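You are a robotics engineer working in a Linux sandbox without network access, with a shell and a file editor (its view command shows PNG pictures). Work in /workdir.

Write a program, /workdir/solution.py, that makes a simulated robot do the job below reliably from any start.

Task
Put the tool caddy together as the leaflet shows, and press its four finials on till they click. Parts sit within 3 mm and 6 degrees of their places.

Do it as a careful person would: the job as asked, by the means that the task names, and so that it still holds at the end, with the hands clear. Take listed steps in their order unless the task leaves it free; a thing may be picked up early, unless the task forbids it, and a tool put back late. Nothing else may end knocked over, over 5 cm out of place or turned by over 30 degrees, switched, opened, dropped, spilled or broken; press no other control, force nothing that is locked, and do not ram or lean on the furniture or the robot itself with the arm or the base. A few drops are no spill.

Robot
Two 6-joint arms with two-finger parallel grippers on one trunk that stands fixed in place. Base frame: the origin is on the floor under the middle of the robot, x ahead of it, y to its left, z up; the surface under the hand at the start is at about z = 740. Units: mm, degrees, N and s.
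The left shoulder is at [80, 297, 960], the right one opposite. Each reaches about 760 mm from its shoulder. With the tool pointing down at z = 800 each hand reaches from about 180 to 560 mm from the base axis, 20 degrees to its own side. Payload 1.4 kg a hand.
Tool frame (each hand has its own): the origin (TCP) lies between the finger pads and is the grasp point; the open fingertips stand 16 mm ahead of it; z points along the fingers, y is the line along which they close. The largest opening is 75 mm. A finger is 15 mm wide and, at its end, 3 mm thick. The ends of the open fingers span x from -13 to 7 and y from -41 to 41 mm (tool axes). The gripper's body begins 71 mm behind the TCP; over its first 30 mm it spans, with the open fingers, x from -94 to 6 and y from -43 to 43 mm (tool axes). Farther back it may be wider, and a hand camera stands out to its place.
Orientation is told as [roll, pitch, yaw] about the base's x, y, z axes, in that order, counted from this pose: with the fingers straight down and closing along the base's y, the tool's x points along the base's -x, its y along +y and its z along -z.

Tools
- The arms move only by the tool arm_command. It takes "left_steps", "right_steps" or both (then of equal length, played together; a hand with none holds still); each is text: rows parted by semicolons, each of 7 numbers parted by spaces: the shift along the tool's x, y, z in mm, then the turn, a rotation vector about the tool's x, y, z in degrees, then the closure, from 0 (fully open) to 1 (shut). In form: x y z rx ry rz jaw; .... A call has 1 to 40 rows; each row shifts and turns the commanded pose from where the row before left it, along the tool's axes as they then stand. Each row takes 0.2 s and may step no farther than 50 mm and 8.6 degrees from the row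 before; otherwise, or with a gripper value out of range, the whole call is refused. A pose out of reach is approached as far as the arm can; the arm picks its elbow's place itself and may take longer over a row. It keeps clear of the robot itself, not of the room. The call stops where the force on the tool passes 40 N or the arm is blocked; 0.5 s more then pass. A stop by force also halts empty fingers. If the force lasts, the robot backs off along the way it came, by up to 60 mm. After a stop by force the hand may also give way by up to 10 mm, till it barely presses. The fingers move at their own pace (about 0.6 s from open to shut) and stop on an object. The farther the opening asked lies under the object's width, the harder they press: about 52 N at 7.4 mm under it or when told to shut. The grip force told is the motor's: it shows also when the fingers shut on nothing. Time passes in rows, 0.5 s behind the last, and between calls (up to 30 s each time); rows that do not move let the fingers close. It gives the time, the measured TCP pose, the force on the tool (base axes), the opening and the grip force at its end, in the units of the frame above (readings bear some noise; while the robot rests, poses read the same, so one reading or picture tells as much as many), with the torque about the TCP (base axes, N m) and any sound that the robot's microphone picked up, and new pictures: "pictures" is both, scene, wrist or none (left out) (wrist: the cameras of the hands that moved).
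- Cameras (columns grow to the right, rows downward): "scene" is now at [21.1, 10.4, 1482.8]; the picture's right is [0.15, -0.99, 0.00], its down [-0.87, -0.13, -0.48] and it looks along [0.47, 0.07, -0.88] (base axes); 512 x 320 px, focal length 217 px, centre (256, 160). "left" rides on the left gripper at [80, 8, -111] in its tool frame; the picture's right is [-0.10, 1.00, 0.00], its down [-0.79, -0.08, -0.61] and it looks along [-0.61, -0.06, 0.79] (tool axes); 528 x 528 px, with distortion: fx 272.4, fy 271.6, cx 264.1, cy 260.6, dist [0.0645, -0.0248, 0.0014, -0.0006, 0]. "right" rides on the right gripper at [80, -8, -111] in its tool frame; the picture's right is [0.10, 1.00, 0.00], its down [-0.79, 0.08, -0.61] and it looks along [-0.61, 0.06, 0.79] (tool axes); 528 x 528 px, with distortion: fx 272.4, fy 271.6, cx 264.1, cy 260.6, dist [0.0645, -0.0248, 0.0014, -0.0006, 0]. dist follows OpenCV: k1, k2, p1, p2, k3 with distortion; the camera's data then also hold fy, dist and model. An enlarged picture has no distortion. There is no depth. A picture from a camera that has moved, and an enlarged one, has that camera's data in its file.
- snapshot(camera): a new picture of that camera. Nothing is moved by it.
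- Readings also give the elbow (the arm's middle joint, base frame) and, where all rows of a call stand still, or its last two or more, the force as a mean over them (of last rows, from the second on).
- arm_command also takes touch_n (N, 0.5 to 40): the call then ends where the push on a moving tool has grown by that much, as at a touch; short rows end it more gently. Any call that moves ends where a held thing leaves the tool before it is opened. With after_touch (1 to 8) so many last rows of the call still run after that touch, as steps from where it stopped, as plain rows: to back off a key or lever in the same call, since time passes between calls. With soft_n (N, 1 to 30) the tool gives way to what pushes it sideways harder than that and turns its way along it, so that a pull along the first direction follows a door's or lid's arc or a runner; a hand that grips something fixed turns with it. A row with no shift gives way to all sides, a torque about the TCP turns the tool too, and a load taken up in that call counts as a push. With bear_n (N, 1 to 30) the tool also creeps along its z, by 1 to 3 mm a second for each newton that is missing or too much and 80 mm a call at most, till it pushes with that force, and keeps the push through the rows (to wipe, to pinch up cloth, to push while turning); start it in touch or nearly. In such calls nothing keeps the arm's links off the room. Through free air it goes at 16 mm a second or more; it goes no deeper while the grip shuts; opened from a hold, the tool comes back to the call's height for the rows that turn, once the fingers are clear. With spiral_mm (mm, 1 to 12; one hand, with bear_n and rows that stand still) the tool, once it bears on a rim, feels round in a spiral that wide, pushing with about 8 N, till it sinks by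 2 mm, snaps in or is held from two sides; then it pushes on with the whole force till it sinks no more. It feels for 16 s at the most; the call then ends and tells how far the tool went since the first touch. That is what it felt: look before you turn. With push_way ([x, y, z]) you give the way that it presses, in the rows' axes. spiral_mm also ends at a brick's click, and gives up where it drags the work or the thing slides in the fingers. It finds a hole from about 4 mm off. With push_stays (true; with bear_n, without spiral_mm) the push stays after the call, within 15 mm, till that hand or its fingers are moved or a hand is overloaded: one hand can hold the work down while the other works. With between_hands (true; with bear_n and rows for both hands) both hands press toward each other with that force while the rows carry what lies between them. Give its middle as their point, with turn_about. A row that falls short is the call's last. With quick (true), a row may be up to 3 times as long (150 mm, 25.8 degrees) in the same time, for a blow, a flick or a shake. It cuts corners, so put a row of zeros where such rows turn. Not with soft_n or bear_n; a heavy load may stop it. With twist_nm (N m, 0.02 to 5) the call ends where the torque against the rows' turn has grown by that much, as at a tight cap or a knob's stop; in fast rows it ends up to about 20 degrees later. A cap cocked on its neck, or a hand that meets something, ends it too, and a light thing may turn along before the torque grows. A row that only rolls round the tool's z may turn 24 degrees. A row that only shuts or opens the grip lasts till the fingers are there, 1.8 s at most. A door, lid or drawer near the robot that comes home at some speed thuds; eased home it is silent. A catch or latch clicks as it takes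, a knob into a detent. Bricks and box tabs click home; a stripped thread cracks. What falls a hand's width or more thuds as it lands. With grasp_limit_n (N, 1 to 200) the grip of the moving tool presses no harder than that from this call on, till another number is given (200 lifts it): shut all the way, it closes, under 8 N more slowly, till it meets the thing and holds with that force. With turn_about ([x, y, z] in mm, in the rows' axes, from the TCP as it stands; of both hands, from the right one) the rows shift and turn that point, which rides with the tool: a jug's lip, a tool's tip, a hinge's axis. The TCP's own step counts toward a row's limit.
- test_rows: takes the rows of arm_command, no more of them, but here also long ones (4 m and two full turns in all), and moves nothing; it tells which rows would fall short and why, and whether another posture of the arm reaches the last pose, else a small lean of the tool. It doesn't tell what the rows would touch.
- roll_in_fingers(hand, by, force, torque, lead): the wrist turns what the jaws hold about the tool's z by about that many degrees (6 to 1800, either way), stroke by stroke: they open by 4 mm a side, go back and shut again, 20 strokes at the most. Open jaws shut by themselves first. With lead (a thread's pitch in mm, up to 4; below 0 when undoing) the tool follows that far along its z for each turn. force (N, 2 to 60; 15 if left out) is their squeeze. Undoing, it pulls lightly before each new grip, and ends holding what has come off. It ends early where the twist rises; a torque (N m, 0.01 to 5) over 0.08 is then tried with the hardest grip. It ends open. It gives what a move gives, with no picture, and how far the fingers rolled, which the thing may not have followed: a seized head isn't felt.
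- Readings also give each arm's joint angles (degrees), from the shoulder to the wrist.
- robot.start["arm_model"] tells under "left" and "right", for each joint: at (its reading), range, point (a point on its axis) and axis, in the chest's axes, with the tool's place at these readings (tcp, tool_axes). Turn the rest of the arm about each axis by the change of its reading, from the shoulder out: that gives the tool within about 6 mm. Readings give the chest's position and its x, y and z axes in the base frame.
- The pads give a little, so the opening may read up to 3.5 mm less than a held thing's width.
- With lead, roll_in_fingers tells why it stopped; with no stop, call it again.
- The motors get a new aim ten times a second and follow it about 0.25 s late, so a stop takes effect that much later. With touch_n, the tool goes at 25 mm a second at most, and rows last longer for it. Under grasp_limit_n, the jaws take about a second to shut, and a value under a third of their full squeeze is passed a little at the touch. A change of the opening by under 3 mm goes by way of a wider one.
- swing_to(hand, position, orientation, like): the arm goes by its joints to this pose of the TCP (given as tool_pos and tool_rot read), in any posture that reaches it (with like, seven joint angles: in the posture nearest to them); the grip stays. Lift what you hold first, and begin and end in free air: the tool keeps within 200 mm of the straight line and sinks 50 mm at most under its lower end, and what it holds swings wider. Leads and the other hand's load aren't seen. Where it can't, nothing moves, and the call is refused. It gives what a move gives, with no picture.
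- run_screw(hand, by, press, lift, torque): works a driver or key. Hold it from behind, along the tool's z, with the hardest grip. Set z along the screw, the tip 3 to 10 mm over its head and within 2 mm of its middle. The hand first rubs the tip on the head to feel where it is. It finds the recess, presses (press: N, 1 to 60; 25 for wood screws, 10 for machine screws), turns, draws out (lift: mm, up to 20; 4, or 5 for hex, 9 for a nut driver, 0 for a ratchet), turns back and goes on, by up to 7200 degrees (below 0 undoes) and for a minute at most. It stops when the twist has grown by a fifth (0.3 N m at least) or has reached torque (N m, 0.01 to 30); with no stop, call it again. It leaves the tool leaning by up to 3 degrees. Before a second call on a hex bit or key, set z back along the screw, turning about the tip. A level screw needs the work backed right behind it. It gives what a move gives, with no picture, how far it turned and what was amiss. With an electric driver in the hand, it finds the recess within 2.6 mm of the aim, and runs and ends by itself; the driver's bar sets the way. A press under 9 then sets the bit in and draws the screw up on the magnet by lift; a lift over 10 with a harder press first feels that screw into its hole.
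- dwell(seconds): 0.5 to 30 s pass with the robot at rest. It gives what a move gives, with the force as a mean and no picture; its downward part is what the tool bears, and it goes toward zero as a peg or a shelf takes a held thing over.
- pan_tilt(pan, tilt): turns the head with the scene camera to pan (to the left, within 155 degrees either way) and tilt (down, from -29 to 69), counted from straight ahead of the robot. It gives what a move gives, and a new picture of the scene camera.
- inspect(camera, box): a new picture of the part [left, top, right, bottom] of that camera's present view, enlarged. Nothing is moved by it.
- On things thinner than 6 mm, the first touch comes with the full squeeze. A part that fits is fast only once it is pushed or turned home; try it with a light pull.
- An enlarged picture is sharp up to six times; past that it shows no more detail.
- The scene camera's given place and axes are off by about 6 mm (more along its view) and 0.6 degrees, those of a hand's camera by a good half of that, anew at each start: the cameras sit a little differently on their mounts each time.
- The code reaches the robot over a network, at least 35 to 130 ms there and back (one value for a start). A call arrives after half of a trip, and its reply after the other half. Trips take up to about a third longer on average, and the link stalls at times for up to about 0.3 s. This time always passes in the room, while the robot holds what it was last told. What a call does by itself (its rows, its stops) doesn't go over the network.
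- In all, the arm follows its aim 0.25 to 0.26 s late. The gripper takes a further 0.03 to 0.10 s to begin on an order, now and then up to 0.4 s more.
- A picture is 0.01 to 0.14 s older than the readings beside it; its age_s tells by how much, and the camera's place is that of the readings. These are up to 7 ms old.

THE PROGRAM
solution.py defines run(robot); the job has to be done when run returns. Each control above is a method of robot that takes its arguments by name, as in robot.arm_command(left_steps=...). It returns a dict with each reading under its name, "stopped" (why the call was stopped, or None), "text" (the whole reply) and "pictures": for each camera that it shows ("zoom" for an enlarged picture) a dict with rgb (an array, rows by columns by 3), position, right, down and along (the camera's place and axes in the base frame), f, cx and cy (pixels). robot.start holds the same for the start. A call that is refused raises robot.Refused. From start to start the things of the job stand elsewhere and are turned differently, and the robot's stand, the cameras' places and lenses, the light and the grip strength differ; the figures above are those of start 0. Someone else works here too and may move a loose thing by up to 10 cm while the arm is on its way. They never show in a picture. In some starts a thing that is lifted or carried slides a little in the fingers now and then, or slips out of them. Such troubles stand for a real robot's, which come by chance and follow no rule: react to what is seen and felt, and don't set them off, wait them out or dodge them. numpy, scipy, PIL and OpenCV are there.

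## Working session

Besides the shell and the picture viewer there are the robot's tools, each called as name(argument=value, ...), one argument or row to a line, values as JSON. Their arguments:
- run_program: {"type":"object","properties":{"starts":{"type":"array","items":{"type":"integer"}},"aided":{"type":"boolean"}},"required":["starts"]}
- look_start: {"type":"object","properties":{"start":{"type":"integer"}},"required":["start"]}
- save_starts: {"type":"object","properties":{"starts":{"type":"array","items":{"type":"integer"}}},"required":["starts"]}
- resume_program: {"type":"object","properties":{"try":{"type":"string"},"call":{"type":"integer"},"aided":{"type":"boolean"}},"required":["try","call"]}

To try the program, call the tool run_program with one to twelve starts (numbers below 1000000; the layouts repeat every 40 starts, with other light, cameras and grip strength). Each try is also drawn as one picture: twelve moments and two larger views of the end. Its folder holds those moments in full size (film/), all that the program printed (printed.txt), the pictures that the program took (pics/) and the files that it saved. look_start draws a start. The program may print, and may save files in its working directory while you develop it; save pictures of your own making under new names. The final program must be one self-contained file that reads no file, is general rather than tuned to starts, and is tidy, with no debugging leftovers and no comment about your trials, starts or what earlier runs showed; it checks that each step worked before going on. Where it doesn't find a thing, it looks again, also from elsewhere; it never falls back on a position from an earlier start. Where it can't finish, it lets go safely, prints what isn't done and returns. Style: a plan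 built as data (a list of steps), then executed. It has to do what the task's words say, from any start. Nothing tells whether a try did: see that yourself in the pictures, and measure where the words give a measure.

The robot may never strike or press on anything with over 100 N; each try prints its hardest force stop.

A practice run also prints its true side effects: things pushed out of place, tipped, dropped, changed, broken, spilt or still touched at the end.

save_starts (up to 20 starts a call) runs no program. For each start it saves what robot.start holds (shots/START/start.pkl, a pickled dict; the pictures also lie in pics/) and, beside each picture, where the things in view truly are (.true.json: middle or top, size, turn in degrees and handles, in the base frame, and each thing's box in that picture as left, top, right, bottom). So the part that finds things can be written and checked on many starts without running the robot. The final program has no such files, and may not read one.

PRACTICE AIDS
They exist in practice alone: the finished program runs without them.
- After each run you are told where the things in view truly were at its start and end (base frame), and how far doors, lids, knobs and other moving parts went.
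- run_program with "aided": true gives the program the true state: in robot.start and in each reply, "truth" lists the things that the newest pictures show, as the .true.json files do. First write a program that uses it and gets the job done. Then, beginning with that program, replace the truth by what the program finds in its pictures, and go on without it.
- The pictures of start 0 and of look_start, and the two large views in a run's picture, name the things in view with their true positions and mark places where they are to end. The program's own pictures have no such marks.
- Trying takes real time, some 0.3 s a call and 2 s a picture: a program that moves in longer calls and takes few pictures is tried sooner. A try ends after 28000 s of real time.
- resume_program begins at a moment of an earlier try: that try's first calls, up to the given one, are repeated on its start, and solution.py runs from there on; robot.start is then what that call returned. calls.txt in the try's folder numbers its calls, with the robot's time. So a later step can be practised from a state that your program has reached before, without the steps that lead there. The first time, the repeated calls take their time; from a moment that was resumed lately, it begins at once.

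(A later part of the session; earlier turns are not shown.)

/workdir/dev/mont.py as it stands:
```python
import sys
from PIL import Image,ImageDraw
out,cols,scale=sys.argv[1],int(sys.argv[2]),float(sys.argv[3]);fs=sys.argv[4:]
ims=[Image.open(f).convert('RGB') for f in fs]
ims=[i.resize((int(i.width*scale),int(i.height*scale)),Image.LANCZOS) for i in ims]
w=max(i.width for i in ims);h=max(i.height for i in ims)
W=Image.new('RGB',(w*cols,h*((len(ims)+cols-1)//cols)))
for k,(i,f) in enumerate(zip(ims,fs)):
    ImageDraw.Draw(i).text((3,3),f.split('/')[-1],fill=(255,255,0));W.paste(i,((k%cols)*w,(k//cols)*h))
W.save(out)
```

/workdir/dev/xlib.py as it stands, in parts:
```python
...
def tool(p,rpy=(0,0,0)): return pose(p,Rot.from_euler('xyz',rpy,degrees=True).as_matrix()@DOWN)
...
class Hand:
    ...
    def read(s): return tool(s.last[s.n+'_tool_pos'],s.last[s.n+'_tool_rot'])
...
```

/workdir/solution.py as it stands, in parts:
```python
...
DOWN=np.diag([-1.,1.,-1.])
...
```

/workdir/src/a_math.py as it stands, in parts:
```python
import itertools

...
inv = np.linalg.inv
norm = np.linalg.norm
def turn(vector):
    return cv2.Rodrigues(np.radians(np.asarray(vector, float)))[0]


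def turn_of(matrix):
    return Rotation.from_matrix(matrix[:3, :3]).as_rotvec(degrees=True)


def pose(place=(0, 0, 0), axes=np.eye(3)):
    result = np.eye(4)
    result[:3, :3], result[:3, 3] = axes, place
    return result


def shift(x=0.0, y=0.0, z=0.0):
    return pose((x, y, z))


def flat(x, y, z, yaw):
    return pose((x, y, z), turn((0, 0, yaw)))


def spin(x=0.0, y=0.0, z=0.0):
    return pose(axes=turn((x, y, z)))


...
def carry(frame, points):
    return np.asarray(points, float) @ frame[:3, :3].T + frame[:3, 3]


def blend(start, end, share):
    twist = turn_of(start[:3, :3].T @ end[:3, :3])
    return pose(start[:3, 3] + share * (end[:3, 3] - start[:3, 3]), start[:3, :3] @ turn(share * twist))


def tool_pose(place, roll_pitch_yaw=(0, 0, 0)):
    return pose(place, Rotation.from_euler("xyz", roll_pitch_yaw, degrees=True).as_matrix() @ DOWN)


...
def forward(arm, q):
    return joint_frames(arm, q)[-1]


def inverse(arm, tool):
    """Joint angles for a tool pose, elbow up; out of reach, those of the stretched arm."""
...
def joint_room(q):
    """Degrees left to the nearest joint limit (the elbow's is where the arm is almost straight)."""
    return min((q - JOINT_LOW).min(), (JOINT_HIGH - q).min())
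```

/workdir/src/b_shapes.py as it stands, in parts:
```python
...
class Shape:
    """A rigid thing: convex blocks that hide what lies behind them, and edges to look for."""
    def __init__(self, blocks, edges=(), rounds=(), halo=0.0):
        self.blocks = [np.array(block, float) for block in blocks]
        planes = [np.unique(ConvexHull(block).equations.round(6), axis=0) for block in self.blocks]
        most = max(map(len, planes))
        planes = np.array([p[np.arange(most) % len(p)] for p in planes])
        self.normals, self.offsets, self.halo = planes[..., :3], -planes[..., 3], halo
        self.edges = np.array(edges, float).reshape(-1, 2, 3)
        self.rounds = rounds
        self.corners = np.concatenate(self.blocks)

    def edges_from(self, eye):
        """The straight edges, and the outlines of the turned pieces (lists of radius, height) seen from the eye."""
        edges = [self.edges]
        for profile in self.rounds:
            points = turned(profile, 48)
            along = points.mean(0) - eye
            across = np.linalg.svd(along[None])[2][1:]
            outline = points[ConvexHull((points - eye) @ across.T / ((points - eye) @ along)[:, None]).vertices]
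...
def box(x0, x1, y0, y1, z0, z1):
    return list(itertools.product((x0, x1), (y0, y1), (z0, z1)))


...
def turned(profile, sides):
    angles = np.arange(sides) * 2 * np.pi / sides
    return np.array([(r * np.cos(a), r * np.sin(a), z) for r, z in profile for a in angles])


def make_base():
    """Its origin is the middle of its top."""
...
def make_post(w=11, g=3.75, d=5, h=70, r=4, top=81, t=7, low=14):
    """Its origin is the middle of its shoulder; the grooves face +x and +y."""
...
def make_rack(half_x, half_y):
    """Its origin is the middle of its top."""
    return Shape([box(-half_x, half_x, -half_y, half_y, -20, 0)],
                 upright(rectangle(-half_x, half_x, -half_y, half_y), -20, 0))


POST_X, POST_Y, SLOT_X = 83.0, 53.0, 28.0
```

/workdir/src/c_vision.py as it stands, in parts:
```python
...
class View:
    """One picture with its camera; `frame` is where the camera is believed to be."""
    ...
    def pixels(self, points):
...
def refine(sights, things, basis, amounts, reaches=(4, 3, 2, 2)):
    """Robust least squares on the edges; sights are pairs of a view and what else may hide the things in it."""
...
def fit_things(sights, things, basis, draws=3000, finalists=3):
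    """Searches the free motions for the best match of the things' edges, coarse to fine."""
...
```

```bash
cd /workdir; python - <<'E'
import re
s=open('src/b_shapes.py').read()
s=s.replace('''        self.corners = np.concatenate(self.blocks)
''','''        self.corners = np.concatenate(self.blocks)
        self.middle = (self.corners.min(0) + self.corners.max(0)) / 2
        self.radius = norm(self.corners - self.middle, axis=1).max()
        self.wire = np.concatenate([np.linspace(a, b, int(norm(b - a) / 5) + 2) for a, b in self.edges] + self.blocks)

    def distance(self, points):
        """How far points (in the shape's own frame) lie outside it, at least."""
        return (np.einsum("bpk,nk->nbp", self.normals, points, optimize=True) - self.offsets).max(2).min(1)
''')
s=s.replace('''

POST_X, POST_Y, SLOT_X = 83.0, 53.0, 28.0
''','''

def make_finial():
    """Its origin is the middle of its foot."""
    profile = [(13, 0), (13, 8), (11, 16), (7, 22), (1, 25)]
    return Shape([turned(profile, 12)], (), [profile])


@functools.cache
def make_hand(opening):
    """The gripper in the tool's frame, as something that hides or strikes other things."""
    tip = [(x, t, 16) for x in (5.5, -6.5) for t in (0, 3)]
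    knee = [(x, t, -13) for x in (5.5, -33) for t in (0, 8)]
    heel = [(x, t, -44) for x in (0, -66) for t in (2, 28)]
    root = [(x, t, -71) for x in (0, -90) for t in (2, 32)]
    fingers = [[(x, s * (opening / 2 + t), z) for x, t, z in a + b]
               for s in (1, -1) for a, b in ((tip, knee), (knee, heel), (heel, root))]
    body = [box(-94, 6, -50, 50, -101, -64), box(-80, -8, -40, 40, -250, -101), box(-8, 110, -30, 30, -165, -114)]
    return Shape(fingers + body, halo=2.5)


def make_open_fingers():
    """The edges of the open fingers that the hand's own camera sees."""
    lines = [[(5.23, 2.95, 14.78), (5.48, 7.84, -13.33), (-0.46, 27.95, -44.22)], [(5.23, -0.3, 15.18), (5.23, 3.25, 15.18)],
             [(-6.74, 0, 13.64), (-18.0, 0, 1.23), (-57.22, 3.3, -37.65)]]
    lines = [[(x, s * (37.5 + t), z) for x, t, z in line] for line in lines for s in (1, -1)]
    return Shape([box(-94, 6, -50, 50, -101, -64)], [pair for line in lines for pair in zip(line, line[1:])])


POST_X, POST_Y, SLOT_X = 83.0, 53.0, 28.0
''')
open('src/b_shapes.py','w').write(s)
s=open('src/a_math.py').read()
s=s.replace('import itertools','import functools\nimport itertools')
open('src/a_math.py','w').write(s)
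E
cat > src/d_belief.py <<'E'
# ----------------------------------------------------------------------------
# What is believed about the arms, the cameras and the things, and how firmly
# ----------------------------------------------------------------------------

class Belief:
    """A Kalman filter over keyed blocks of numbers."""

    def __init__(self):
        self.slots, self.mean, self.spread = {}, np.zeros(0), np.zeros((0, 0))

    def __getitem__(self, key):
        return self.mean[self.slots[key]]

    def start(self, key, doubt, mean=0.0):
        if key not in self.slots:
            self.slots[key] = len(self.mean) + np.arange(len(doubt))
            self.mean, self.spread = np.pad(self.mean, (0, len(doubt))), np.pad(self.spread, (0, len(doubt)))
        self.loosen(key, doubt, keep=0.0)
        self.mean[self.slots[key]] = mean

    def loosen(self, key, doubt, keep=1.0):
        at = self.slots[key]
        keep = np.broadcast_to(keep, at.shape)
        self.mean[at] *= keep
        self.spread[at] *= keep[:, None]
        self.spread[:, at] *= keep
        self.spread[at, at] += np.square(doubt)

    def freedom(self, camera, body):
        """The motions that a body may have before a camera, and how the belief follows each of them."""
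        at = np.concatenate([self.slots[key] for key in dict.fromkeys(camera.keys() + body.keys())])
        back, rates = inv(body.frame()) @ camera.frame(), []
        for k in at:
            self.mean[k] += 0.01
            change = back @ inv(camera.frame()) @ body.frame()
            self.mean[k] -= 0.01
            rates.append(100 * np.r_[change[:3, 3], turn_of(change)])
        rates = np.array(rates)
        root = np.linalg.cholesky(rates.T @ self.spread[np.ix_(at, at)] @ rates + np.diag([0.04] * 3 + [0.02] * 3) ** 2)
        return freedom(body.frame(), (1, 1, 1), (1, 1, 1)) @ root, self.spread[:, at] @ rates @ inv(root).T

    def learn(self, gain, amounts, spread=None):
        self.mean += gain @ amounts
        if spread is not None:
            self.spread -= gain @ (np.eye(len(amounts)) - spread) @ gain.T


class Body:
    """A thing or a camera. It sits at `seat` on its holder, give or take a slack that the belief keeps."""

    def __init__(self, belief, name, shape=None):
        self.belief, self.name, self.shape, self.holder, self.seat = belief, name, shape, None, None

    def put(self, holder, seat, doubt):
        self.holder, self.seat = holder, seat
        self.belief.start(self, doubt)

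    def loosen(self, doubt):
        self.belief.loosen(self, doubt)

    def local(self):
        slack = self.belief[self]
        return self.seat @ pose(slack[:3], turn(slack[3:]))

    def frame(self):
        return self.holder.frame() @ self.local() if self.holder else self.local()

    def keys(self):
        return [self] + (self.holder.keys() if self.holder else [])

    def solid(self):
        return self.shape, self.frame()


def on_table(shift_mm, turn_deg):
    """The doubt about something that stands flat."""
    return shift_mm, shift_mm, 0, 0, 0, turn_deg


def observe(camera, views, body, others, along=(), least=0.5, doubt=None, draws=1500):
    """Fits a body (and what goes along with it) to a camera's views, and learns from the fit if it is good."""
    belief, before = body.belief, (body.belief.mean.copy(), body.belief.spread.copy())
    if doubt is not None:
        body.loosen(doubt)
    for first in (True, False):
        for view in views:
            view.frame = camera.frame() @ view.lean
        sights = [(view, [other.solid() for other in others]) for view in views]
        things = [thing.solid() for thing in (body, *along)]
        basis, gain = belief.freedom(camera, body)
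        fit = fit_things(sights, things, basis, draws) if first else refine(sights, things, basis, np.zeros(6), (2, 2))
        if fit.score < least:
            belief.mean, belief.spread = before
            break
        corners = carry(body.frame(), body.shape.corners)
        small = norm(carry(fit.motion, corners) - corners, axis=1).max() < 2.5
        belief.learn(gain, fit.amounts, fit.spread if small or not first else None)
        if small:
            break
    return fit
E
cat > src/e_arm.py <<'E'
# ----------------------------------------------------------------------------
# One arm: soft joints with friction, and readings that are somewhat off
# ----------------------------------------------------------------------------

FRICTION = np.array([0.45, 1.5, 1.0, 0.75, 0.8, 0.8])
JOINT_DOUBT = np.array([1.3, 1.8, 1.8, 2.6, 2.6, 2.8])
PLAY = np.array([0.15, 0.12, 0.12, 0.13, 0.14, 0.14])
ROW_MM, ROW_DEG, MOST_ROWS = 48.0, 8.3, 40
WIDEST = 75.0


class Arm:
    """Joint angles here are the motors' (`q` as read, `aim` as commanded); tool poses are true ones."""

    def __init__(self, robot, belief, name):
        self.robot, self.belief, self.name = robot, belief, name
        self.q = self.aim = inverse(name, self.read_pose(robot.start))
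        self.droop = np.array([0.0, 0.2, -0.1, 0.0, 0.0, 0.0])
        self.gap, self.reply = WIDEST, robot.start
        belief.start((name, "offset"), JOINT_DOUBT)
        belief.start((name, "play"), PLAY)
        belief.start((name, "flex"), (0.6, 0.6, 0.5, 0.4), (0.0, 0.0, 0.7, 0.7))
        self.camera = Body(belief, name)
        mount = inv(self.read_pose(robot.start)) @ View(robot.start["pictures"][name]).frame
        self.camera.put(self, mount, (3, 3, 3.5, 0.35, 0.35, 0.35))
        self.take(robot.start)

    def read_pose(self, reply):
        return tool_pose(reply[self.name + "_tool_pos"], reply[self.name + "_tool_rot"])

    def keys(self):
        return [(self.name, key) for key in ("offset", "play", "flex")]

    def error(self, q):
        """How far the joints truly stand from their readings: fixed offsets, play, and bending under weight."""
        offset, play, flex = (self.belief[key] for key in self.keys())
        weight = np.sin(np.radians([q[1] - 30, q[1] + q[2] - 14, q[1] + q[2] + q[3] - 180, q[4] - 90])) * (1, 1, -1, -1)
        return offset + play + np.r_[0, flex * weight, 0]

    def frame(self):
        return forward(self.name, self.q + self.error(self.q))

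    def solid(self):
        return make_hand(round(self.opening)), self.frame()

    def joints(self, tool):
        true = inverse(self.name, tool)
        return true - self.error(true - self.error(true))

    def moved_to(self, q, stirred=0.0):
        keep = np.exp(-(np.abs(q - self.q) + stirred) / 1.5)
        self.belief.loosen((self.name, "play"), PLAY * np.sqrt(1 - keep ** 2), keep)
        self.q = q

    def take(self, reply, stirred=0.0):
        self.reply, self.opening = reply, reply[self.name + "_opening"]
        self.moved_to(inverse(self.name, self.read_pose(reply)), stirred)

    def picture(self, box=None):
        """A new picture of the hand's camera, or of a part of its view."""
        if box is None:
            view = View(self.robot.snapshot(camera=self.name)["pictures"][self.name])
            self.moved_to(inverse(self.name, view.frame @ inv(self.camera.seat)))
        else:
            view = View(self.robot.inspect(camera=self.name, box=[int(v) for v in box])["pictures"]["zoom"])
        view.lean = pose(axes=(forward(self.name, self.q) @ self.camera.seat)[:3, :3].T @ view.frame[:3, :3])
        return view

    def send(self, aims, gap=None, stirred=0.0, **options):
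        """Commands one row for each set of joint angles (more where a step is too long)."""
        self.gap = self.gap if gap is None else gap
        jaw, rows, last = np.clip(1 - self.gap / WIDEST, 0, 1), [], self.aim
        for aim in aims:
            step = inv(forward(self.name, last)) @ forward(self.name, aim)
            pieces = int(1.1 * max(norm(step[:3, 3]) / ROW_MM, norm(turn_of(step)) / ROW_DEG)) + 1
            path = [forward(self.name, q) for q in np.linspace(last, aim, pieces + 1)]
            rows += [[*step[:3, 3], *turn_of(step), jaw] for step in map(np.matmul, map(inv, path), path[1:])]
            last = aim
        self.aim = last
        for k in range(0, len(rows), MOST_ROWS):
            text = ";".join(" ".join(f"{value:.4f}" for value in row) for row in rows[k:k + MOST_ROWS])
            self.take(self.robot.arm_command(**{self.name + "_steps": text}, **options), stirred)
            if self.reply["stopped"]:
                return False
        return True

    def follow(self, path, gap=None, rest=1):
        """Goes through joint angles, each aim leading by as much as the joint's friction holds it back."""
        path = np.array(path)
        lead = np.tanh((path[-1] - self.q if len(path) < 3 else np.gradient(path, axis=0) * len(path)) / 0.35)
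        aims = path + self.droop + FRICTION * lead
        return self.send(list(aims) + [aims[-1]] * rest, gap)

    def swing(self, tool, gap=None, rest=1):
        """Moves by the joints, easing in and out."""
        goal, now = self.joints(tool), self.frame()
        size = max(norm(tool[:3, 3] - now[:3, 3]) / 28, norm(turn_of(inv(now) @ tool)) / 5.2, np.abs(goal - self.q).max() / 5)
        shares = (1 - np.cos(np.linspace(0, np.pi, int(size) + 4)[1:])) / 2
        return self.follow([self.q + share * (goal - self.q) for share in shares], gap, rest)

    def glide(self, tool, step=10.0, gap=None, rest=1):
        """Moves the tool along a straight line."""
        now = self.frame()
        count = int(max(norm(tool[:3, 3] - now[:3, 3]) / step, norm(turn_of(inv(now) @ tool)) / 3)) + 2
        return self.follow([self.joints(blend(now, tool, k / count)) for k in range(count + 1)], gap, rest)

    def settle(self, tool, gap=None):
        """Comes to rest at a nearby pose by a fading shiver, which leaves each joint in the middle of its friction."""
        goal = self.joints(tool)
        aim = goal + self.droop
        shiver = FRICTION * (1, 1, -1, 1, 1, 1)
        aims = [aim + shiver * size * (-1) ** k for k, size in enumerate(np.linspace(2.2, 0.5, 14))]
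        done = self.send(aims + [aim] * 3, gap, stirred=1.0)
        if done:
            self.droop += 0.6 * np.clip(goal - self.q, -0.6, 0.6)
        return done
E
cd dev; python - <<'E'
from lib import *
L=pickle.load(open('../runs/010_start0/e5.pkl','rb'))
for tag in ('G1','G2','D2'):
    R=np.array([inverse('left',tool_pose(r['left_tool_pos'],r['left_tool_rot']))-inverse('left',g) for t,g,c,r in L if t==tag]);print(tag,R.mean(0),R.std(0))
    if tag=='G1':print(R)
E
```

```text
G1 [ 0.02  0.39 -0.61  0.51  0.1  -0.02] [0.08 0.18 0.34 0.22 0.05 0.14]
[[ 0.01  0.31 -0.66  0.54  0.03 -0.17]
 [ 0.13  0.51 -0.4   0.3   0.16  0.22]
 [ 0.03  0.43 -0.43  0.39  0.1   0.13]
 [-0.08  0.45 -0.45  0.35  0.09  0.02]
 [ 0.14  0.3  -0.36  0.26  0.06  0.12]
 [ 0.01  0.45 -0.83  0.75  0.07 -0.06]
 [ 0.04 -0.07  0.07  0.24  0.06 -0.08]
 [-0.16  0.42 -0.89  0.71  0.07 -0.05]
 [ 0.05  0.69 -1.07  0.77  0.23 -0.11]
 [ 0.04  0.43 -1.06  0.83  0.09 -0.25]]
G2 [ 0.04  0.43 -0.88  0.67  0.16  0.03] [0.14 0.28 0.45 0.21 0.05 0.12]
D2 [-0.03  0.47 -0.41  0.29  0.12 -0.03] [0.05 0.18 0.24 0.23 0.08 0.14]
```

```bash
cd /workdir/dev; python - <<'E'
from lib import *
L=[r for r in pickle.load(open('../runs/008_start0/e4.pkl','rb')) if r[0] in('rack','post')]
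for a,b in zip(L[::2],L[1::2]):
    va,vb=View(a[4]),View(b[4]);box=[132,60,396,324] if a[0]=='rack' else [184,120,344,280]
    D=inv(va.frame)@vb.frame
    c=np.array([(box[0]+box[2])/2,(box[1]+box[3])/2])
    xy=cv2.undistortPoints((((c-.5)-va.centre)/va.f)[None,None],np.eye(3),np.array(va.dist))[0,0]
    print(D[:3,3],np.round(turn_of(D),3).tolist(),np.round(D[:2,2]/D[2,2],4).tolist(),np.round(xy,4).tolist(),np.round((c-.5-va.centre)/va.f,4).tolist(),vb.f,vb.centre)
E
```

```text
[0. 0. 0.] [-0.001, -0.004, 0.002] [-0.0001, 0.0] [-0.0003, -0.2518] [-0.0004, -0.2526] [553.6 553.6] [263.4 398.8]
[-0.  0.  0.] [-0.0, -0.0, -0.0] [-0.0, -0.0] [-0.0003, -0.2518] [-0.0004, -0.2526] [553.6 553.6] [263.4 398.8]
[0.03 0.06 0.07] [0.001, 0.003, 0.0] [0.0, -0.0] [-0.0003, -0.2518] [-0.0004, -0.2526] [553.6 553.6] [263.4 398.8]
[-0.08  0.05  0.04] [-0.001, -0.002, -0.0] [-0.0, 0.0] [-0.0003, -0.2518] [-0.0004, -0.2526] [553.6 553.6] [263.4 398.8]
[0. 0. 0.] [0.001, 0.003, -0.0] [0.0, -0.0] [-0.0003, -0.2518] [-0.0004, -0.2526] [553.6 553.6] [263.4 398.8]
[0. 0. 0.] [0.0, 0.0, -0.0] [0.0, 0.0] [-0.0003, -0.2226] [-0.0004, -0.2231] [904.3 904.3] [263.6 462.2]
[ 0. -0.  0.] [0.0, 0.0, -0.0] [-0.0, -0.0] [-0.0003, -0.2226] [-0.0004, -0.2231] [904.3 904.3] [263.6 462.2]
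[ 0. -0.  0.] [-0.001, 0.0, -0.002] [0.0, 0.0] [-0.0003, -0.2226] [-0.0004, -0.2231] [904.3 904.3] [263.6 462.2]
```

```bash
cd /workdir; python - <<'E'
s=open('src/e_arm.py').read()
a=s.index('        if box is None:\n            view = View(self.robot.snapshot');b=s.index('    def send(')
s=s[:a]+'''        if box is None:
            view = View(self.robot.snapshot(camera=self.name)["pictures"][self.name])
        else:
            view = View(self.robot.inspect(camera=self.name, box=[int(v) for v in box])["pictures"]["zoom"])
        self.moved_to(inverse(self.name, view.frame @ inv(self.camera.seat)))
        return view

'''+s[b:]
open('src/e_arm.py','w').write(s)
s=open('src/d_belief.py').read()
s=s.replace(' @ view.lean','')
open('src/d_belief.py','w').write(s)
E
cat > dev/spy.py <<'E'
# ---- development only ----
import pickle, time, traceback
np.set_printoptions(precision=2, suppress=True, linewidth=200)
LOG = {'calls': [], 'obs': [], 'lines': [], 'data': []}
def say(*a):
    t = LOG['calls'][-1][2].get('t') if LOG['calls'] else 0
    LOG['lines'].append(f"[{len(LOG['calls'])}] " + ' '.join(str(np.round(x, 2)) if isinstance(x, (float, np.ndarray)) else str(x) for x in a))
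class Spy:
    def __init__(s, robot): s._r = robot; s.start = robot.start; s.Refused = robot.Refused
    def __getattr__(s, name):
        f = getattr(s._r, name)
        def call(**k):
            r = f(**k)
            LOG['calls'].append((name, k, {a: b for a, b in r.items() if a not in ('pictures',)}))
            for c, p in (r.get('pictures') or {}).items(): p['id'] = f"{len(LOG['calls']):03d}_{c}"
            if r.get('stopped'): say('STOPPED', r['stopped'])
            return r
        return call
_View_init = View.__init__
def _init(self, picture):
    _View_init(self, picture); self.id = picture.get('id')
View.__init__ = _init
_observe = observe
def observe(camera, views, body, others, along=(), *a, **k):
    before = body.frame(); eye0 = camera.frame(); t0 = time.process_time()
    fit = _observe(camera, views, body, others, along, *a, **k)
    rel = inv(inv(eye0) @ before) @ inv(camera.frame()) @ body.frame()
    LOG['obs'].append(dict(n=len(LOG['calls']), ids=[v.id for v in views], cam=camera.name, eye0=eye0, eye=camera.frame(), before=before, score=fit.score, motion=fit.motion,
        things=[(b.name, b.frame()) for b in (body, *along)], others=[(b.name, b.frame(), getattr(b, 'opening', None)) for b in others]))
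    say(f"obs{len(LOG['obs'])-1}", camera.name, body.name, f"s={fit.score:.2f} n={fit.count} chi={norm(getattr(fit,'amounts',0)):.1f}", rel[:3, 3].round(1), turn_of(rel).round(1), f"{time.process_time()-t0:.1f}s")
    return fit
_run = run
def run(robot):
    t0 = time.time()
    try: _run(Spy(robot))
    except Exception: say(traceback.format_exc()); print(traceback.format_exc()[-900:])
    finally:
        pickle.dump(LOG, open('log.pkl', 'wb')); open('log.txt', 'w').write('\n'.join(LOG['lines']) + '\n')
        print('real %.0f s, calls %d' % (time.time() - t0, len(LOG['calls'])))
E
cat > build.sh <<'E'
#!/bin/bash
# build.sh final | dev | <experiment file>
cd /workdir
join() { for f in "$@"; do cat $f; echo; echo; done; }
case $1 in
 final) join src/[a-z]_*.py | sed -e :a -e '/^\n*$/{$d;N;ba' -e '}' > solution.py;;
 dev) join src/[a-z]_*.py dev/spy.py > solution.py;;
 *) join src/[a-y]_*.py $1 dev/spy.py > solution.py;;
esac
python -m py_compile solution.py && wc -l solution.py
E
chmod +x build.sh
cat > dev/e6.py <<'E'
def run(robot):
    B=Belief();L,R=Arm(robot,B,'left'),Arm(robot,B,'right')
    for a in (L,R):
        f=Body(B,'fingers',make_open_fingers());f.put(a,np.eye(4),[0.05]*6)
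        v=View(robot.start['pictures'][a.name]);v.id='000_'+a.name
        observe(a.camera,[v],f,[],least=.3);say(a.name,'mount',B[a.camera])
    L.swing(tool_pose((230,430,1000),(0,0,35)));R.swing(tool_pose((230,-430,1000),(0,0,-35)))
    tr=robot.snapshot(camera='scene')['truth']
    b=[t for t in tr if t['name']=='caddy base'][0];ps=sorted([t for t in tr if t['name']=='grooved post'],key=lambda t:-t['centre'][1])
    base=Body(B,'base',make_base());base.put(None,flat(*b['centre'][:2],756,b['yaw']),on_table(1,1))
    rack=Body(B,'post rack',make_rack(110,26));rack.put(None,flat(*ps[0]['centre'][:2],760,ps[0]['yaw'])@shift(87),on_table(1,1))
    posts=[Body(B,'post',make_post()) for _ in range(4)]
    for i,(p,a) in enumerate(zip(posts,(0,-90,90,0))): p.put(rack,flat(-87+58*i,0,0,a),(.3,.3,.05,.1,.1,1))
    post=posts[0];P=post.frame()
    # target: mortise nearest the arm
    seats=[flat(83*sx,53*sy,0,y) for sx,sy,y in ((-1,-1,0),(1,-1,90),(1,1,180),(-1,1,270))]
    best=None
    for seat in seats:
        for k in range(4):
            G=spin(z=90*k)@tool_pose((-2,0,62));room=min(joint_room(inverse('right',shift(z=h)@X@G)) for X in (P,base.frame()@seat) for h in (0,60))
            if best is None or room>best[0]: best=(room,seat,G)
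    room,seat,G=best;say('room',room)
    R.swing(shift(z=110)@P@G);R.glide(shift(z=60)@P@G,rest=3)
    observe(R.camera,[R.picture()],rack,[R],posts,draws=3000)
    for k in range(2):
        R.settle(shift(z=42-4*k)@post.frame()@G,gap=44)
        v=R.picture();observe(R.camera,[v],rack,[R],posts);observe(R.camera,[v],post,[R,rack]+posts[1:])
        E=inv(post.frame()@G)@R.frame();say('pre-grasp error',E[:3,3],turn_of(E))
    R.glide(post.frame()@G,step=6,rest=2);E=inv(post.frame()@G)@R.frame();say('grasp error',E[:3,3],turn_of(E))
    v=R.picture();observe(R.camera,[v],rack,[R],posts);E=inv(post.frame()@G)@R.frame();say('grasp error seen',E[:3,3],turn_of(E))
    R.send([R.q+R.droop],gap=0);say('opening',R.opening,R.reply['right_gripper_force'])
    S=inv(R.frame())@post.frame();say('seat',S[:3,3],turn_of(S@G))
    post.put(R,S,(.7,.7,.7,1,1,1))
    R.glide(shift(z=30)@R.frame(),step=5);R.glide(shift(z=80)@R.frame(),step=20,rest=2)
    v=R.picture();observe(R.camera,[v],post,[R]);v=R.picture((132,40,396,304));observe(R.camera,[v],post,[R])
    S=post.local();say('held',S[:3,3],turn_of(S@G))
    # show it to the other hand
    R.swing(tool_pose((330,-60,950),(0,0,45)),rest=4)
    T=pose((300,100,930),turn((0,0,-60))@turn((0,-40,0))@DOWN);say('room',joint_room(inverse('left',T)))
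    T=shift(*( post.frame()[:3,3]-carry(T@L.camera.seat,(0,-45,210))))@T;say(T[:3,3],joint_room(inverse('left',T)))
    L.swing(shift(-30,60,40)@T);L.swing(T,rest=5);v=L.picture();v.frame=L.camera.frame();u=v.pixels(post.frame()[:3,3])
    L.picture((u[0]-60,u[1]-60,u[0]+60,u[1]+60));L.swing(shift(-30,60,40)@T);L.swing(tool_pose((230,430,1000),(0,0,35)))
    def goal(h): return shift(z=h)@base.frame()@seat@inv(post.local())
    def look(tag,zoom=True):
        for box in (None,(132,40,396,304))[:1+zoom]:
            v=R.picture(box);observe(R.camera,[v],post,[R],doubt=[.05]*6);observe(R.camera,[v],base,[R,post],doubt=on_table(.3,.2))
            E=inv(base.frame()@seat)@post.frame()@shift(z=-14);say(tag,'tip',E[:3,3],turn_of(E),'droop',R.droop)
        return E
    R.swing(goal(80));R.glide(goal(45),rest=2);look('high',False)
    for trial in range(5):
        for k in range(3):
            R.settle(goal(24));E=look('hover',k==1)
            if norm(E[:2,3])<.4: break
        R.glide(goal(9),step=3,rest=2);E=look('down',False)
        if E[2,3]<-2:
            R.glide(goal(-3),step=4,rest=2);look('home',False)
        R.glide(goal(26),step=5)
    R.settle(goal(24));look('hover',False)
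    R.glide(goal(16),step=3,rest=1)
    R.send([R.aim]*3,bear_n=8,spiral_mm=4);say(R.reply['text'][:600]);look('spiral',False)
    R.send([R.aim]*3);say('after',R.aim-R.q,R.reply['right_ft_force'])
    R.send([R.aim],gap=40);say('open',R.aim-R.q,R.reply['right_ft_force'])
    R.glide(shift(z=70)@R.frame(),rest=3);say('up',R.aim-R.q,R.reply['right_ft_force'])
    post.put(base,seat,(.4,.4,.1,.2,.2,2));v=R.picture();observe(R.camera,[v],base,[R,post],doubt=on_table(1,1));observe(R.camera,[v],post,[R,base])
    say('seat',B[post])
E
./build.sh dev/e6.py
```

```text
832 solution.py
```

run_program(
  starts=[7,19],
  aided=true,
)

```text
start 7: the program ran to its end; ended at 169 s after 86 calls; force stops 0; side effects: none; picture: runs/011_start7/film.png
truly, at the start (base frame, mm): caddy base middle [358.0, 35.0, 748.0], turned -18.0 degrees; grooved post middle [438.0, -243.0, 793.0], turned -111.0 degrees; grooved post middle [417.0, -297.0, 793.0], turned 159.0 degrees; grooved post middle [396.0, -351.0, 793.0], turned -21.0 degrees; grooved post middle [375.0, -405.0, 793.0], turned -111.0 degrees; cross divider middle [362.0, 305.0, 777.0], turned -99.0 degrees; short panel middle [445.0, 292.0, 781.0], turned -99.0 degrees; long panel middle [528.0, 280.0, 781.0], turned -99.0 degrees; cross divider middle [404.0, 299.0, 777.0], turned -99.0 degrees; short panel middle [487.0, 286.0, 781.0], turned -99.0 degrees; long panel middle [570.0, 274.0, 781.0], turned -99.0 degrees; handle board middle [611.0, 267.0, 807.0], turned -99.0 degrees; turned finial middle [447.0, -165.0, 753.0], turned -78.0 degrees; turned finial middle [348.0, -101.0, 753.0], turned -20.0 degrees; turned finial middle [299.0, -203.0, 753.0], turned -70.0 degrees;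 turned finial middle [301.0, -359.0, 753.0], turned 36.0 degrees
truly, at the end (base frame, mm): caddy base middle [358.0, 35.0, 748.0], turned -18.0 degrees; grooved post middle [263.0, 5.0, 803.0], turned -20.0 degrees; grooved post middle [417.0, -297.0, 793.0], turned 159.0 degrees; grooved post middle [396.0, -351.0, 793.0], turned -21.0 degrees; grooved post middle [375.0, -405.0, 793.0], turned -111.0 degrees; cross divider middle [362.0, 305.0, 777.0], turned -99.0 degrees; short panel middle [445.0, 292.0, 781.0], turned -99.0 degrees; long panel middle [528.0, 280.0, 781.0], turned -99.0 degrees; cross divider middle [404.0, 299.0, 777.0], turned -99.0 degrees; short panel middle [487.0, 286.0, 781.0], turned -99.0 degrees; long panel middle [570.0, 274.0, 781.0], turned -99.0 degrees; handle board middle [611.0, 267.0, 807.0], turned -99.0 degrees; turned finial middle [447.0, -165.0, 753.0], turned -78.0 degrees; turned finial middle [348.0, -101.0, 753.0], turned -20.0 degrees; turned finial middle [299.0, -203.0, 753.0], turned -70.0 degrees; turned finial middle [301.0, -359.0, 753.0], turned 36.0 degrees
real 303 s, calls 86

start 19: the program ran to its end; ended at 194 s after 88 calls; force stops 0; side effects: none; picture: runs/011_start19/film.png
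truly, at the start (base frame, mm): caddy base middle [281.0, 77.0, 748.0], turned -64.0 degrees; grooved post middle [382.0, -124.0, 793.0], turned -77.0 degrees; grooved post middle [395.0, -181.0, 793.0], turned -167.0 degrees; grooved post middle [407.0, -237.0, 793.0], turned 13.0 degrees; grooved post middle [420.0, -294.0, 793.0], turned -77.0 degrees; cross divider middle [176.0, 304.0, 777.0], turned -77.0 degrees; short panel middle [258.0, 323.0, 781.0], turned -77.0 degrees; long panel middle [340.0, 341.0, 781.0], turned -77.0 degrees; cross divider middle [217.0, 313.0, 777.0], turned -77.0 degrees; short panel middle [299.0, 332.0, 781.0], turned -77.0 degrees; long panel middle [381.0, 351.0, 781.0], turned -77.0 degrees; handle board middle [422.0, 360.0, 807.0], turned -77.0 degrees; turned finial middle [501.0, -172.0, 753.0], turned 179.0 degrees; turned finial middle [247.0, -231.0, 753.0], turned -179.0 degrees; turned finial middle [296.0, -134.0, 753.0], turned -149.0 degrees; turned finial middle [343.0, -387.0, 753.0], turned 17.0 degrees
truly, at the end (base frame, mm): caddy base middle [281.0, 77.0, 748.0], turned -64.0 degrees; grooved post middle [270.0, -21.0, 789.0], turned 26.0 degrees; grooved post middle [395.0, -181.0, 793.0], turned -168.0 degrees; grooved post middle [407.0, -237.0, 793.0], turned 12.0 degrees; grooved post middle [420.0, -294.0, 793.0], turned -78.0 degrees; cross divider middle [176.0, 304.0, 777.0], turned -77.0 degrees; short panel middle [258.0, 323.0, 781.0], turned -77.0 degrees; long panel middle [340.0, 341.0, 781.0], turned -77.0 degrees; cross divider middle [217.0, 313.0, 777.0], turned -77.0 degrees; short panel middle [299.0, 332.0, 781.0], turned -77.0 degrees; long panel middle [381.0, 351.0, 781.0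], turned -77.0 degrees; handle board middle [422.0, 360.0, 807.0], turned -77.0 degrees; turned finial middle [501.0, -172.0, 753.0], turned 179.0 degrees; turned finial middle [247.0, -231.0, 753.0], turned -179.0 degrees; turned finial middle [296.0, -134.0, 753.0], turned -149.0 degrees; turned finial middle [343.0, -387.0, 753.0], turned 17.0 degrees
real 339 s, calls 88
```

```bash
cd /workdir; cut -c1-170 runs/011_start7/log.txt | grep -v 'obs.* right post s=0.[6-9].*' | head -120
```

```text
[0] obs0 left fingers s=0.84 n=159 chi=0.1 [-0.4  1.7  1.8] [-0.2 -0.1  0.1] 0.4s
[0] left mount [-1.44  1.07 -1.6   0.05 -0.12 -0.17]
[0] obs1 right fingers s=0.91 n=158 chi=0.4 [2.5 4.6 2.2] [ 0.3 -0.1 -0. ] 0.3s
[0] right mount [-5.35  3.06 -0.5   0.04  0.21  0.19]
[3] room 23.9
[6] obs2 right post rack s=0.00 n=0 chi=0.0 [-0.  0.  0.] [-0. -0.  0.] 0.1s
[8] obs3 right post rack s=0.00 n=0 chi=0.0 [0. 0. 0.] [-0. -0. -0.] 0.1s
[8] obs4 right post s=0.00 n=0 chi=0.0 [ 0. -0.  0.] [-0. -0. -0.] 0.0s
[8] pre-grasp error [  1.42  -1.29 -37.39] [0.59 0.6  0.14]
[10] obs5 right post rack s=0.00 n=0 chi=0.0 [0. 0. 0.] [0. 0. 0.] 0.0s
[10] obs6 right post s=0.00 n=0 chi=0.0 [-0. -0.  0.] [0. 0. 0.] 0.0s
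[10] pre-grasp error [  2.37  -1.37 -34.11] [0.45 0.52 0.03]
[11] grasp error [-0.04 -0.21 -0.3 ] [ 0.  -0.1 -0. ]
[12] obs7 right post rack s=0.00 n=0 chi=0.0 [0. 0. 0.] [0. 0. 0.] 0.1s
[12] grasp error seen [ 0.38 -0.53 -0.22] [ 0.07 -0.15  0.06]
[13] opening 21.1 50.6
[13] seat [-1.87 -0.28 63.01] [-0.1  0.2  0.1]
[16] obs8 right post s=0.00 n=0 chi=0.0 [-0.  0.  0.] [-0. -0.  0.] 0.0s
[17] obs9 right post s=0.00 n=0 chi=0.0 [-0.  0.  0.] [-0. -0.  0.] 0.0s
[17] held [-1.87 -0.28 63.01] [-0.1  0.2  0.1]
[18] room 41.24
[18] [299.75  -1.6  945.28] 56.63
[27] obs10 right post s=0.00 n=0 chi=0.0 [0. 0. 0.] [-0. -0.  0.] 0.0s
[27] obs11 right base s=0.00 n=0 chi=0.0 [ 0.  0. -0.] [ 0.  0. -0.] 0.0s
[27] high tip [-0.45  1.38 30.77] [ 0.19  0.14 -0.17] droop [ 0.01 -0.43 -0.15 -0.13 -0.18 -0.05]
[29] obs12 right post s=0.00 n=0 chi=0.0 [-0.  0.  0.] [ 0.  0. -0.] 0.0s
[29] obs13 right base s=0.00 n=0 chi=0.0 [ 0. -0.  0.] [ 0.  0. -0.] 0.0s
[29] hover tip [-1.3   1.    9.92] [ 0.02  0.13 -0.1 ] droop [-0.06 -0.49 -0.07 -0.23 -0.14 -0.18]
[31] obs14 right post s=0.00 n=0 chi=0.0 [0. 0. 0.] [ 0.  0. -0.] 0.0s
[31] obs15 right base s=0.00 n=0 chi=0.0 [0. 0. 0.] [0. 0. 0.] 0.0s
[31] hover tip [-0.54  1.19  9.2 ] [ 0.21  0.07 -0.03] droop [-0.09 -0.46 -0.2  -0.06 -0.13 -0.21]
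[32] obs16 right post s=0.00 n=0 chi=0.0 [0. 0. 0.] [ 0.  0. -0.] 0.0s
[32] obs17 right base s=0.00 n=0 chi=0.0 [0. 0. 0.] [0. 0. 0.] 0.0s
[32] hover tip [-0.54  1.19  9.2 ] [ 0.21  0.07 -0.03] droop [-0.09 -0.46 -0.2  -0.06 -0.13 -0.21]
[34] obs18 right post s=0.00 n=0 chi=0.0 [0. 0. 0.] [-0. -0.  0.] 0.0s
[34] obs19 right base s=0.00 n=0 chi=0.0 [0. 0. 0.] [ 0. -0. -0.] 0.0s
[34] hover tip [ 0.3   1.98 10.08] [0.2  0.08 0.05] droop [-0.11 -0.49 -0.07 -0.1  -0.11 -0.16]
[36] obs20 right post s=0.00 n=0 chi=0.0 [ 0. -0.  0.] [-0. -0. -0.] 0.0s
[36] obs21 right base s=0.00 n=0 chi=0.0 [ 0.  0. -0.] [-0. -0.  0.] 0.0s
[36] down tip [-0.18  1.87  3.28] [ 0.34 -0.03  0.09] droop [-0.11 -0.49 -0.07 -0.1  -0.11 -0.16]
[39] obs22 right post s=0.00 n=0 chi=0.0 [0. 0. 0.] [-0. -0.  0.] 0.0s
[39] obs23 right base s=0.00 n=0 chi=0.0 [0. 0. 0.] [ 0.  0. -0.] 0.0s
[39] hover tip [ 0.02  1.13 11.94] [0.31 0.02 0.  ] droop [-0.11 -0.29 -0.13 -0.12 -0.08 -0.17]
[41] obs24 right post s=0.00 n=0 chi=0.0 [0. 0. 0.] [-0. -0. -0.] 0.0s
[41] obs25 right base s=0.00 n=0 chi=0.0 [ 0. -0.  0.] [ 0.  0. -0.] 0.0s
[41] hover tip [0.2  0.92 9.84] [0.1  0.07 0.09] droop [-0.08 -0.31 -0.11 -0.12 -0.08 -0.08]
[42] obs26 right post s=0.00 n=0 chi=0.0 [0. 0. 0.] [-0. -0.  0.] 0.0s
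[42] obs27 right base s=0.00 n=0 chi=0.0 [0. 0. 0.] [-0. -0.  0.] 0.0s
[42] hover tip [0.21 0.92 9.84] [0.1  0.07 0.09] droop [-0.08 -0.31 -0.11 -0.12 -0.08 -0.08]
[44] obs28 right post s=0.00 n=0 chi=0.0 [ 0.  0. -0.] [-0.  0. -0.] 0.0s
[44] obs29 right base s=0.00 n=0 chi=0.0 [ 0. -0.  0.] [ 0.  0. -0.] 0.0s
[44] hover tip [0.45 1.05 9.25] [ 0.04  0.04 -0.01] droop [-0.03 -0.37 -0.1  -0.07 -0.08 -0.03]
[46] obs30 right post s=0.00 n=0 chi=0.0 [0. 0. 0.] [-0. -0. -0.] 0.0s
[46] obs31 right base s=0.00 n=0 chi=0.0 [0. 0. 0.] [ 0. -0. -0.] 0.0s
[46] down tip [-0.83  1.08  3.46] [ 0.12 -0.03  0.14] droop [-0.03 -0.37 -0.1  -0.07 -0.08 -0.03]
[49] obs32 right post s=0.00 n=0 chi=0.0 [0. 0. 0.] [-0.  0.  0.] 0.0s
[49] obs33 right base s=0.00 n=0 chi=0.0 [0. 0. 0.] [0. 0. 0.] 0.0s
[49] hover tip [ 0.49  1.2  11.08] [ 0.21 -0.03 -0.01] droop [-0.04 -0.27 -0.08 -0.12 -0.13 -0.04]
[51] obs34 right post s=0.00 n=0 chi=0.0 [-0.  0.  0.] [-0. -0.  0.] 0.0s
[51] obs35 right base s=0.00 n=0 chi=0.0 [ 0.  0. -0.] [-0. -0. -0.] 0.0s
[51] hover tip [-0.15  0.56  9.07] [-0.01  0.03 -0.07] droop [-0.07 -0.32 -0.13 -0.09 -0.14 -0.06]
[52] obs36 right post s=0.00 n=0 chi=0.0 [0. 0. 0.] [-0. -0. -0.] 0.0s
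[52] obs37 right base s=0.00 n=0 chi=0.0 [ 0.  0. -0.] [-0. -0.  0.] 0.0s
[52] hover tip [-0.15  0.57  9.08] [-0.    0.03 -0.07] droop [-0.07 -0.32 -0.13 -0.09 -0.14 -0.06]
[54] obs38 right post s=0.00 n=0 chi=0.0 [-0. -0.  0.] [-0.  0.  0.] 0.0s
[54] obs39 right base s=0.00 n=0 chi=0.0 [0. 0. 0.] [-0.  0.  0.] 0.0s
[54] hover tip [0.3  0.51 8.82] [ 0.02  0.1  -0.16] droop [-0.03 -0.41 -0.15 -0.03 -0.16 -0.08]
[56] obs40 right post s=0.00 n=0 chi=0.0 [ 0. -0.  0.] [ 0.  0. -0.] 0.0s
[56] obs41 right base s=0.00 n=0 chi=0.0 [-0.  0.  0.] [ 0.  0. -0.] 0.0s
[56] down tip [-0.51  1.56  2.94] [ 0.11 -0.01  0.05] droop [-0.03 -0.41 -0.15 -0.03 -0.16 -0.08]
[59] obs42 right post s=0.00 n=0 chi=0.0 [-0.  0. -0.] [ 0. -0. -0.] 0.0s
[59] obs43 right base s=0.00 n=0 chi=0.0 [ 0. -0.  0.] [ 0. -0.  0.] 0.0s
[59] hover tip [-0.26  1.13 10.75] [ 0.18  0.01 -0.03] droop [-0.03 -0.3  -0.22 -0.01 -0.14 -0.09]
[61] obs44 right post s=0.00 n=0 chi=0.0 [-0. -0.  0.] [ 0. -0.  0.] 0.0s
[61] obs45 right base s=0.00 n=0 chi=0.0 [ 0.  0. -0.] [-0. -0.  0.] 0.0s
[61] hover tip [0.26 0.39 9.56] [-0.02  0.06 -0.04] droop [-0.01 -0.34 -0.2  -0.05 -0.16 -0.07]
[62] obs46 right post s=0.00 n=0 chi=0.0 [-0. -0.  0.] [0. 0. 0.] 0.0s
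[62] obs47 right base s=0.00 n=0 chi=0.0 [0. 0. 0.] [ 0. -0. -0.] 0.0s
[62] hover tip [0.26 0.39 9.56] [-0.02  0.06 -0.04] droop [-0.01 -0.34 -0.2  -0.05 -0.16 -0.07]
[64] obs48 right post s=0.00 n=0 chi=0.0 [0. 0. 0.] [ 0. -0. -0.] 0.0s
[64] obs49 right base s=0.00 n=0 chi=0.0 [ 0. -0.  0.] [-0. -0.  0.] 0.0s
[64] hover tip [0.11 0.95 9.19] [ 0.07  0.08 -0.03] droop [-0.01 -0.41 -0.19  0.01 -0.16 -0.07]
[66] obs50 right post s=0.00 n=0 chi=0.0 [-0. -0.  0.] [-0.  0. -0.] 0.0s
[66] obs51 right base s=0.00 n=0 chi=0.0 [-0.  0.  0.] [-0. -0.  0.] 0.0s
[66] down tip [0.08 0.93 3.1 ] [ 0.22  0.   -0.03] droop [-0.01 -0.41 -0.19  0.01 -0.16 -0.07]
[69] obs52 right post s=0.00 n=0 chi=0.0 [ 0. -0.  0.] [-0. -0.  0.] 0.0s
[69] obs53 right base s=0.00 n=0 chi=0.0 [0. 0. 0.] [0. 0. 0.] 0.0s
[69] hover tip [ 0.44  1.16 11.09] [0.27 0.03 0.03] droop [ 0.04 -0.25 -0.29  0.06 -0.13  0.04]
[71] obs54 right post s=0.00 n=0 chi=0.0 [ 0. -0.  0.] [-0. -0.  0.] 0.0s
[71] obs55 right base s=0.00 n=0 chi=0.0 [ 0.  0. -0.] [0. 0. 0.] 0.0s
[71] hover tip [0.15 0.84 9.04] [ 0.03  0.09 -0.09] droop [ 0.04 -0.29 -0.33  0.15 -0.13  0.04]
[72] obs56 right post s=0.00 n=0 chi=0.0 [ 0. -0.  0.] [ 0. -0. -0.] 0.0s
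[72] obs57 right base s=0.00 n=0 chi=0.0 [0. 0. 0.] [0. 0. 0.] 0.0s
[72] hover tip [0.15 0.84 9.04] [ 0.03  0.09 -0.09] droop [ 0.04 -0.29 -0.33  0.15 -0.13  0.04]
[74] obs58 right post s=0.00 n=0 chi=0.0 [-0. -0.  0.] [-0. -0. -0.] 0.0s
[74] obs59 right base s=0.00 n=0 chi=0.0 [ 0.  0. -0.] [0. 0. 0.] 0.0s
[74] hover tip [0.07 0.31 8.79] [-0.07  0.14 -0.1 ] droop [ 0.06 -0.41 -0.31  0.11 -0.1   0.06]
[76] obs60 right post s=0.00 n=0 chi=0.0 [-0.  0.  0.] [-0. -0. -0.] 0.0s
[76] obs61 right base s=0.00 n=0 chi=0.0 [0. 0. 0.] [ 0. -0.  0.] 0.0s
[76] down tip [-0.21  1.2   2.91] [ 0.02  0.07 -0.04] droop [ 0.06 -0.41 -0.31  0.11 -0.1   0.06]
[79] obs62 right post s=0.00 n=0 chi=0.0 [-0.  0.  0.] [ 0. -0. -0.] 0.0s
[79] obs63 right base s=0.00 n=0 chi=0.0 [ 0. -0.  0.] [ 0. -0. -0.] 0.0s
[79] hover tip [-0.66  0.43 10.54] [ 0.03  0.14 -0.07] droop [ 0.06 -0.31 -0.36  0.06 -0.04  0.07]
[81] t: 163.4
left_tool_pos: [231.4, 434.2, 999.2]
left_tool_rot: [0.4, 0.8, 35.8]
left_ft_force: [-0.4, -0.5, -0.3]
left_mean force: [-0.91, -0.71, -0.45]
left_ft_torque: [-0.02, -0.02, -0.06]
left_opening: 74.9
left_gripper_force: 0.1
left_joint angles: [-37.4, -1.5, 0.0, 101.8, 80.4, 90.5, -1.6]
left_elbow: [68.0, 307.9, 1223.4]
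right_tool_pos: [262.4, 8.1, 836.0]
right_tool_rot: [0.2, -0.4, 72.2]
right_ft_force: [0.3, 1.6, 9.0]
right_mean force: [-0.28, 0.71, 9.82]
right_ft_torque: [0.04, 0.13, 0.06]
right_opening: 21.1
right_gripper_force: 51.2
```

```bash
cd /workdir; ls runs/011_start7/pics | grep png | head -14 | tr '\n' ' '; tail -25 runs/011_start7/log.txt | grep -v obs | cut -c1-200| tail -7; python - <<'E'
import pickle
for s in (7,19):
    L=pickle.load(open(f'/workdir/runs/011_start{s}/log.pkl','rb'))
    for n,k,r in L['calls']:
        if 'spiral_mm' in k: print({a:b for a,b in r.items() if not a.startswith(('left','right','chest','text','truth','head'))}); print(r['text'][-500:])
E
python dev/mont.py pics/m.png 3 0.9 runs/011_start7/pics/{012_right,017_zoom,021_left,022_zoom,032_zoom}.png runs/011_start19/pics/022_zoom.png
```

```text
000_left.png 000_right.png 000_scene.png 004_scene.png 008_right.png 010_right.png 013_right.png 015_right.png 020_right.png 021_zoom.png 027_left.png 028_zoom.png 034_right.png 037_right.png right_gripper_force: 51.2
right_joint angles: [58.3, 36.4, 0.0, 89.8, 53.5,
[82] spiral tip [0.07 1.36 3.02] [0.27 0.33 0.05] droop [ 0.06 -0.31 -0.36  0.06 -0.04  0.07]
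[83] after [ 0.25  1.38  0.53 -0.66  0.59  0.05] [0.7, 0.4, 8.9]
[84] open [ 0.23  0.43 -0.09  0.69  0.64 -0.26] [0.0, 0.7, 2.7]
[85] up [ 0.2  -1.53 -3.09  2.45  0.01  0.2 ] [0.6, 0.2, -3.8]
[86] seat [0. 0. 0. 0. 0. 0.]
{'stopped': None, 't': 163.4, 'the right tool went since the first touch': [0.5, -0.5, -0.1]}
e: [0.3, 1.6, 9.0]
right_mean force: [-0.28, 0.71, 9.82]
right_ft_torque: [0.04, 0.13, 0.06]
right_opening: 21.1
right_gripper_force: 51.2
right_joint angles: [58.3, 36.4, 0.0, 89.8, 53.5, 89.8, -13.9]
right_elbow: [153.3, -149.9, 1171.9]
right joints allow a turn about the tool's z of: [140.0, -100.0]
the right tool went since the first touch: [0.5, -0.5, -0.1]
chest position: [-0.1, -0.0, 959.9]
chest axes: [[1.0, 0.0, 0.0001], [0.0, 1.0, 0.0], [-0.0001, 0.0, 1.0]]
head pan, tilt: [-2.9, 60.2]
{'stopped': None, 't': 187.3, 'the right tool went since the first touch': [-0.1, -0.4, 0.1]}
 [-2.6, -3.5, 10.1]
right_mean force: [-0.9, 0.18, 9.52]
right_ft_torque: [-0.01, 0.08, 0.02]
right_opening: 21.1
right_gripper_force: 55.6
right_joint angles: [57.8, 30.0, 0.0, 104.3, 46.1, 87.3, -55.6]
right_elbow: [144.2, -170.4, 1191.4]
right joints allow a turn about the tool's z of: [180.0, -60.0]
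the right tool went since the first touch: [-0.1, -0.4, 0.1]
chest position: [-0.2, -0.1, 960.1]
chest axes: [[1.0, 0.0, 0.0001], [0.0, 1.0, 0.0], [-0.0001, 0.0, 1.0]]
head pan, tilt: [3.5, 66.2]Traceback (most recent call last):
  File "/workdir/dev/mont.py", line 4, in <module>
    ims=[Image.open(f).convert('RGB') for f in fs]
         ~~~~~~~~~~^^^
    fp = builtins.open(filename, "rb")
FileNotFoundError: [Errno 2] No such file or directory: 'runs/011_start7/pics/012_right.png'
```

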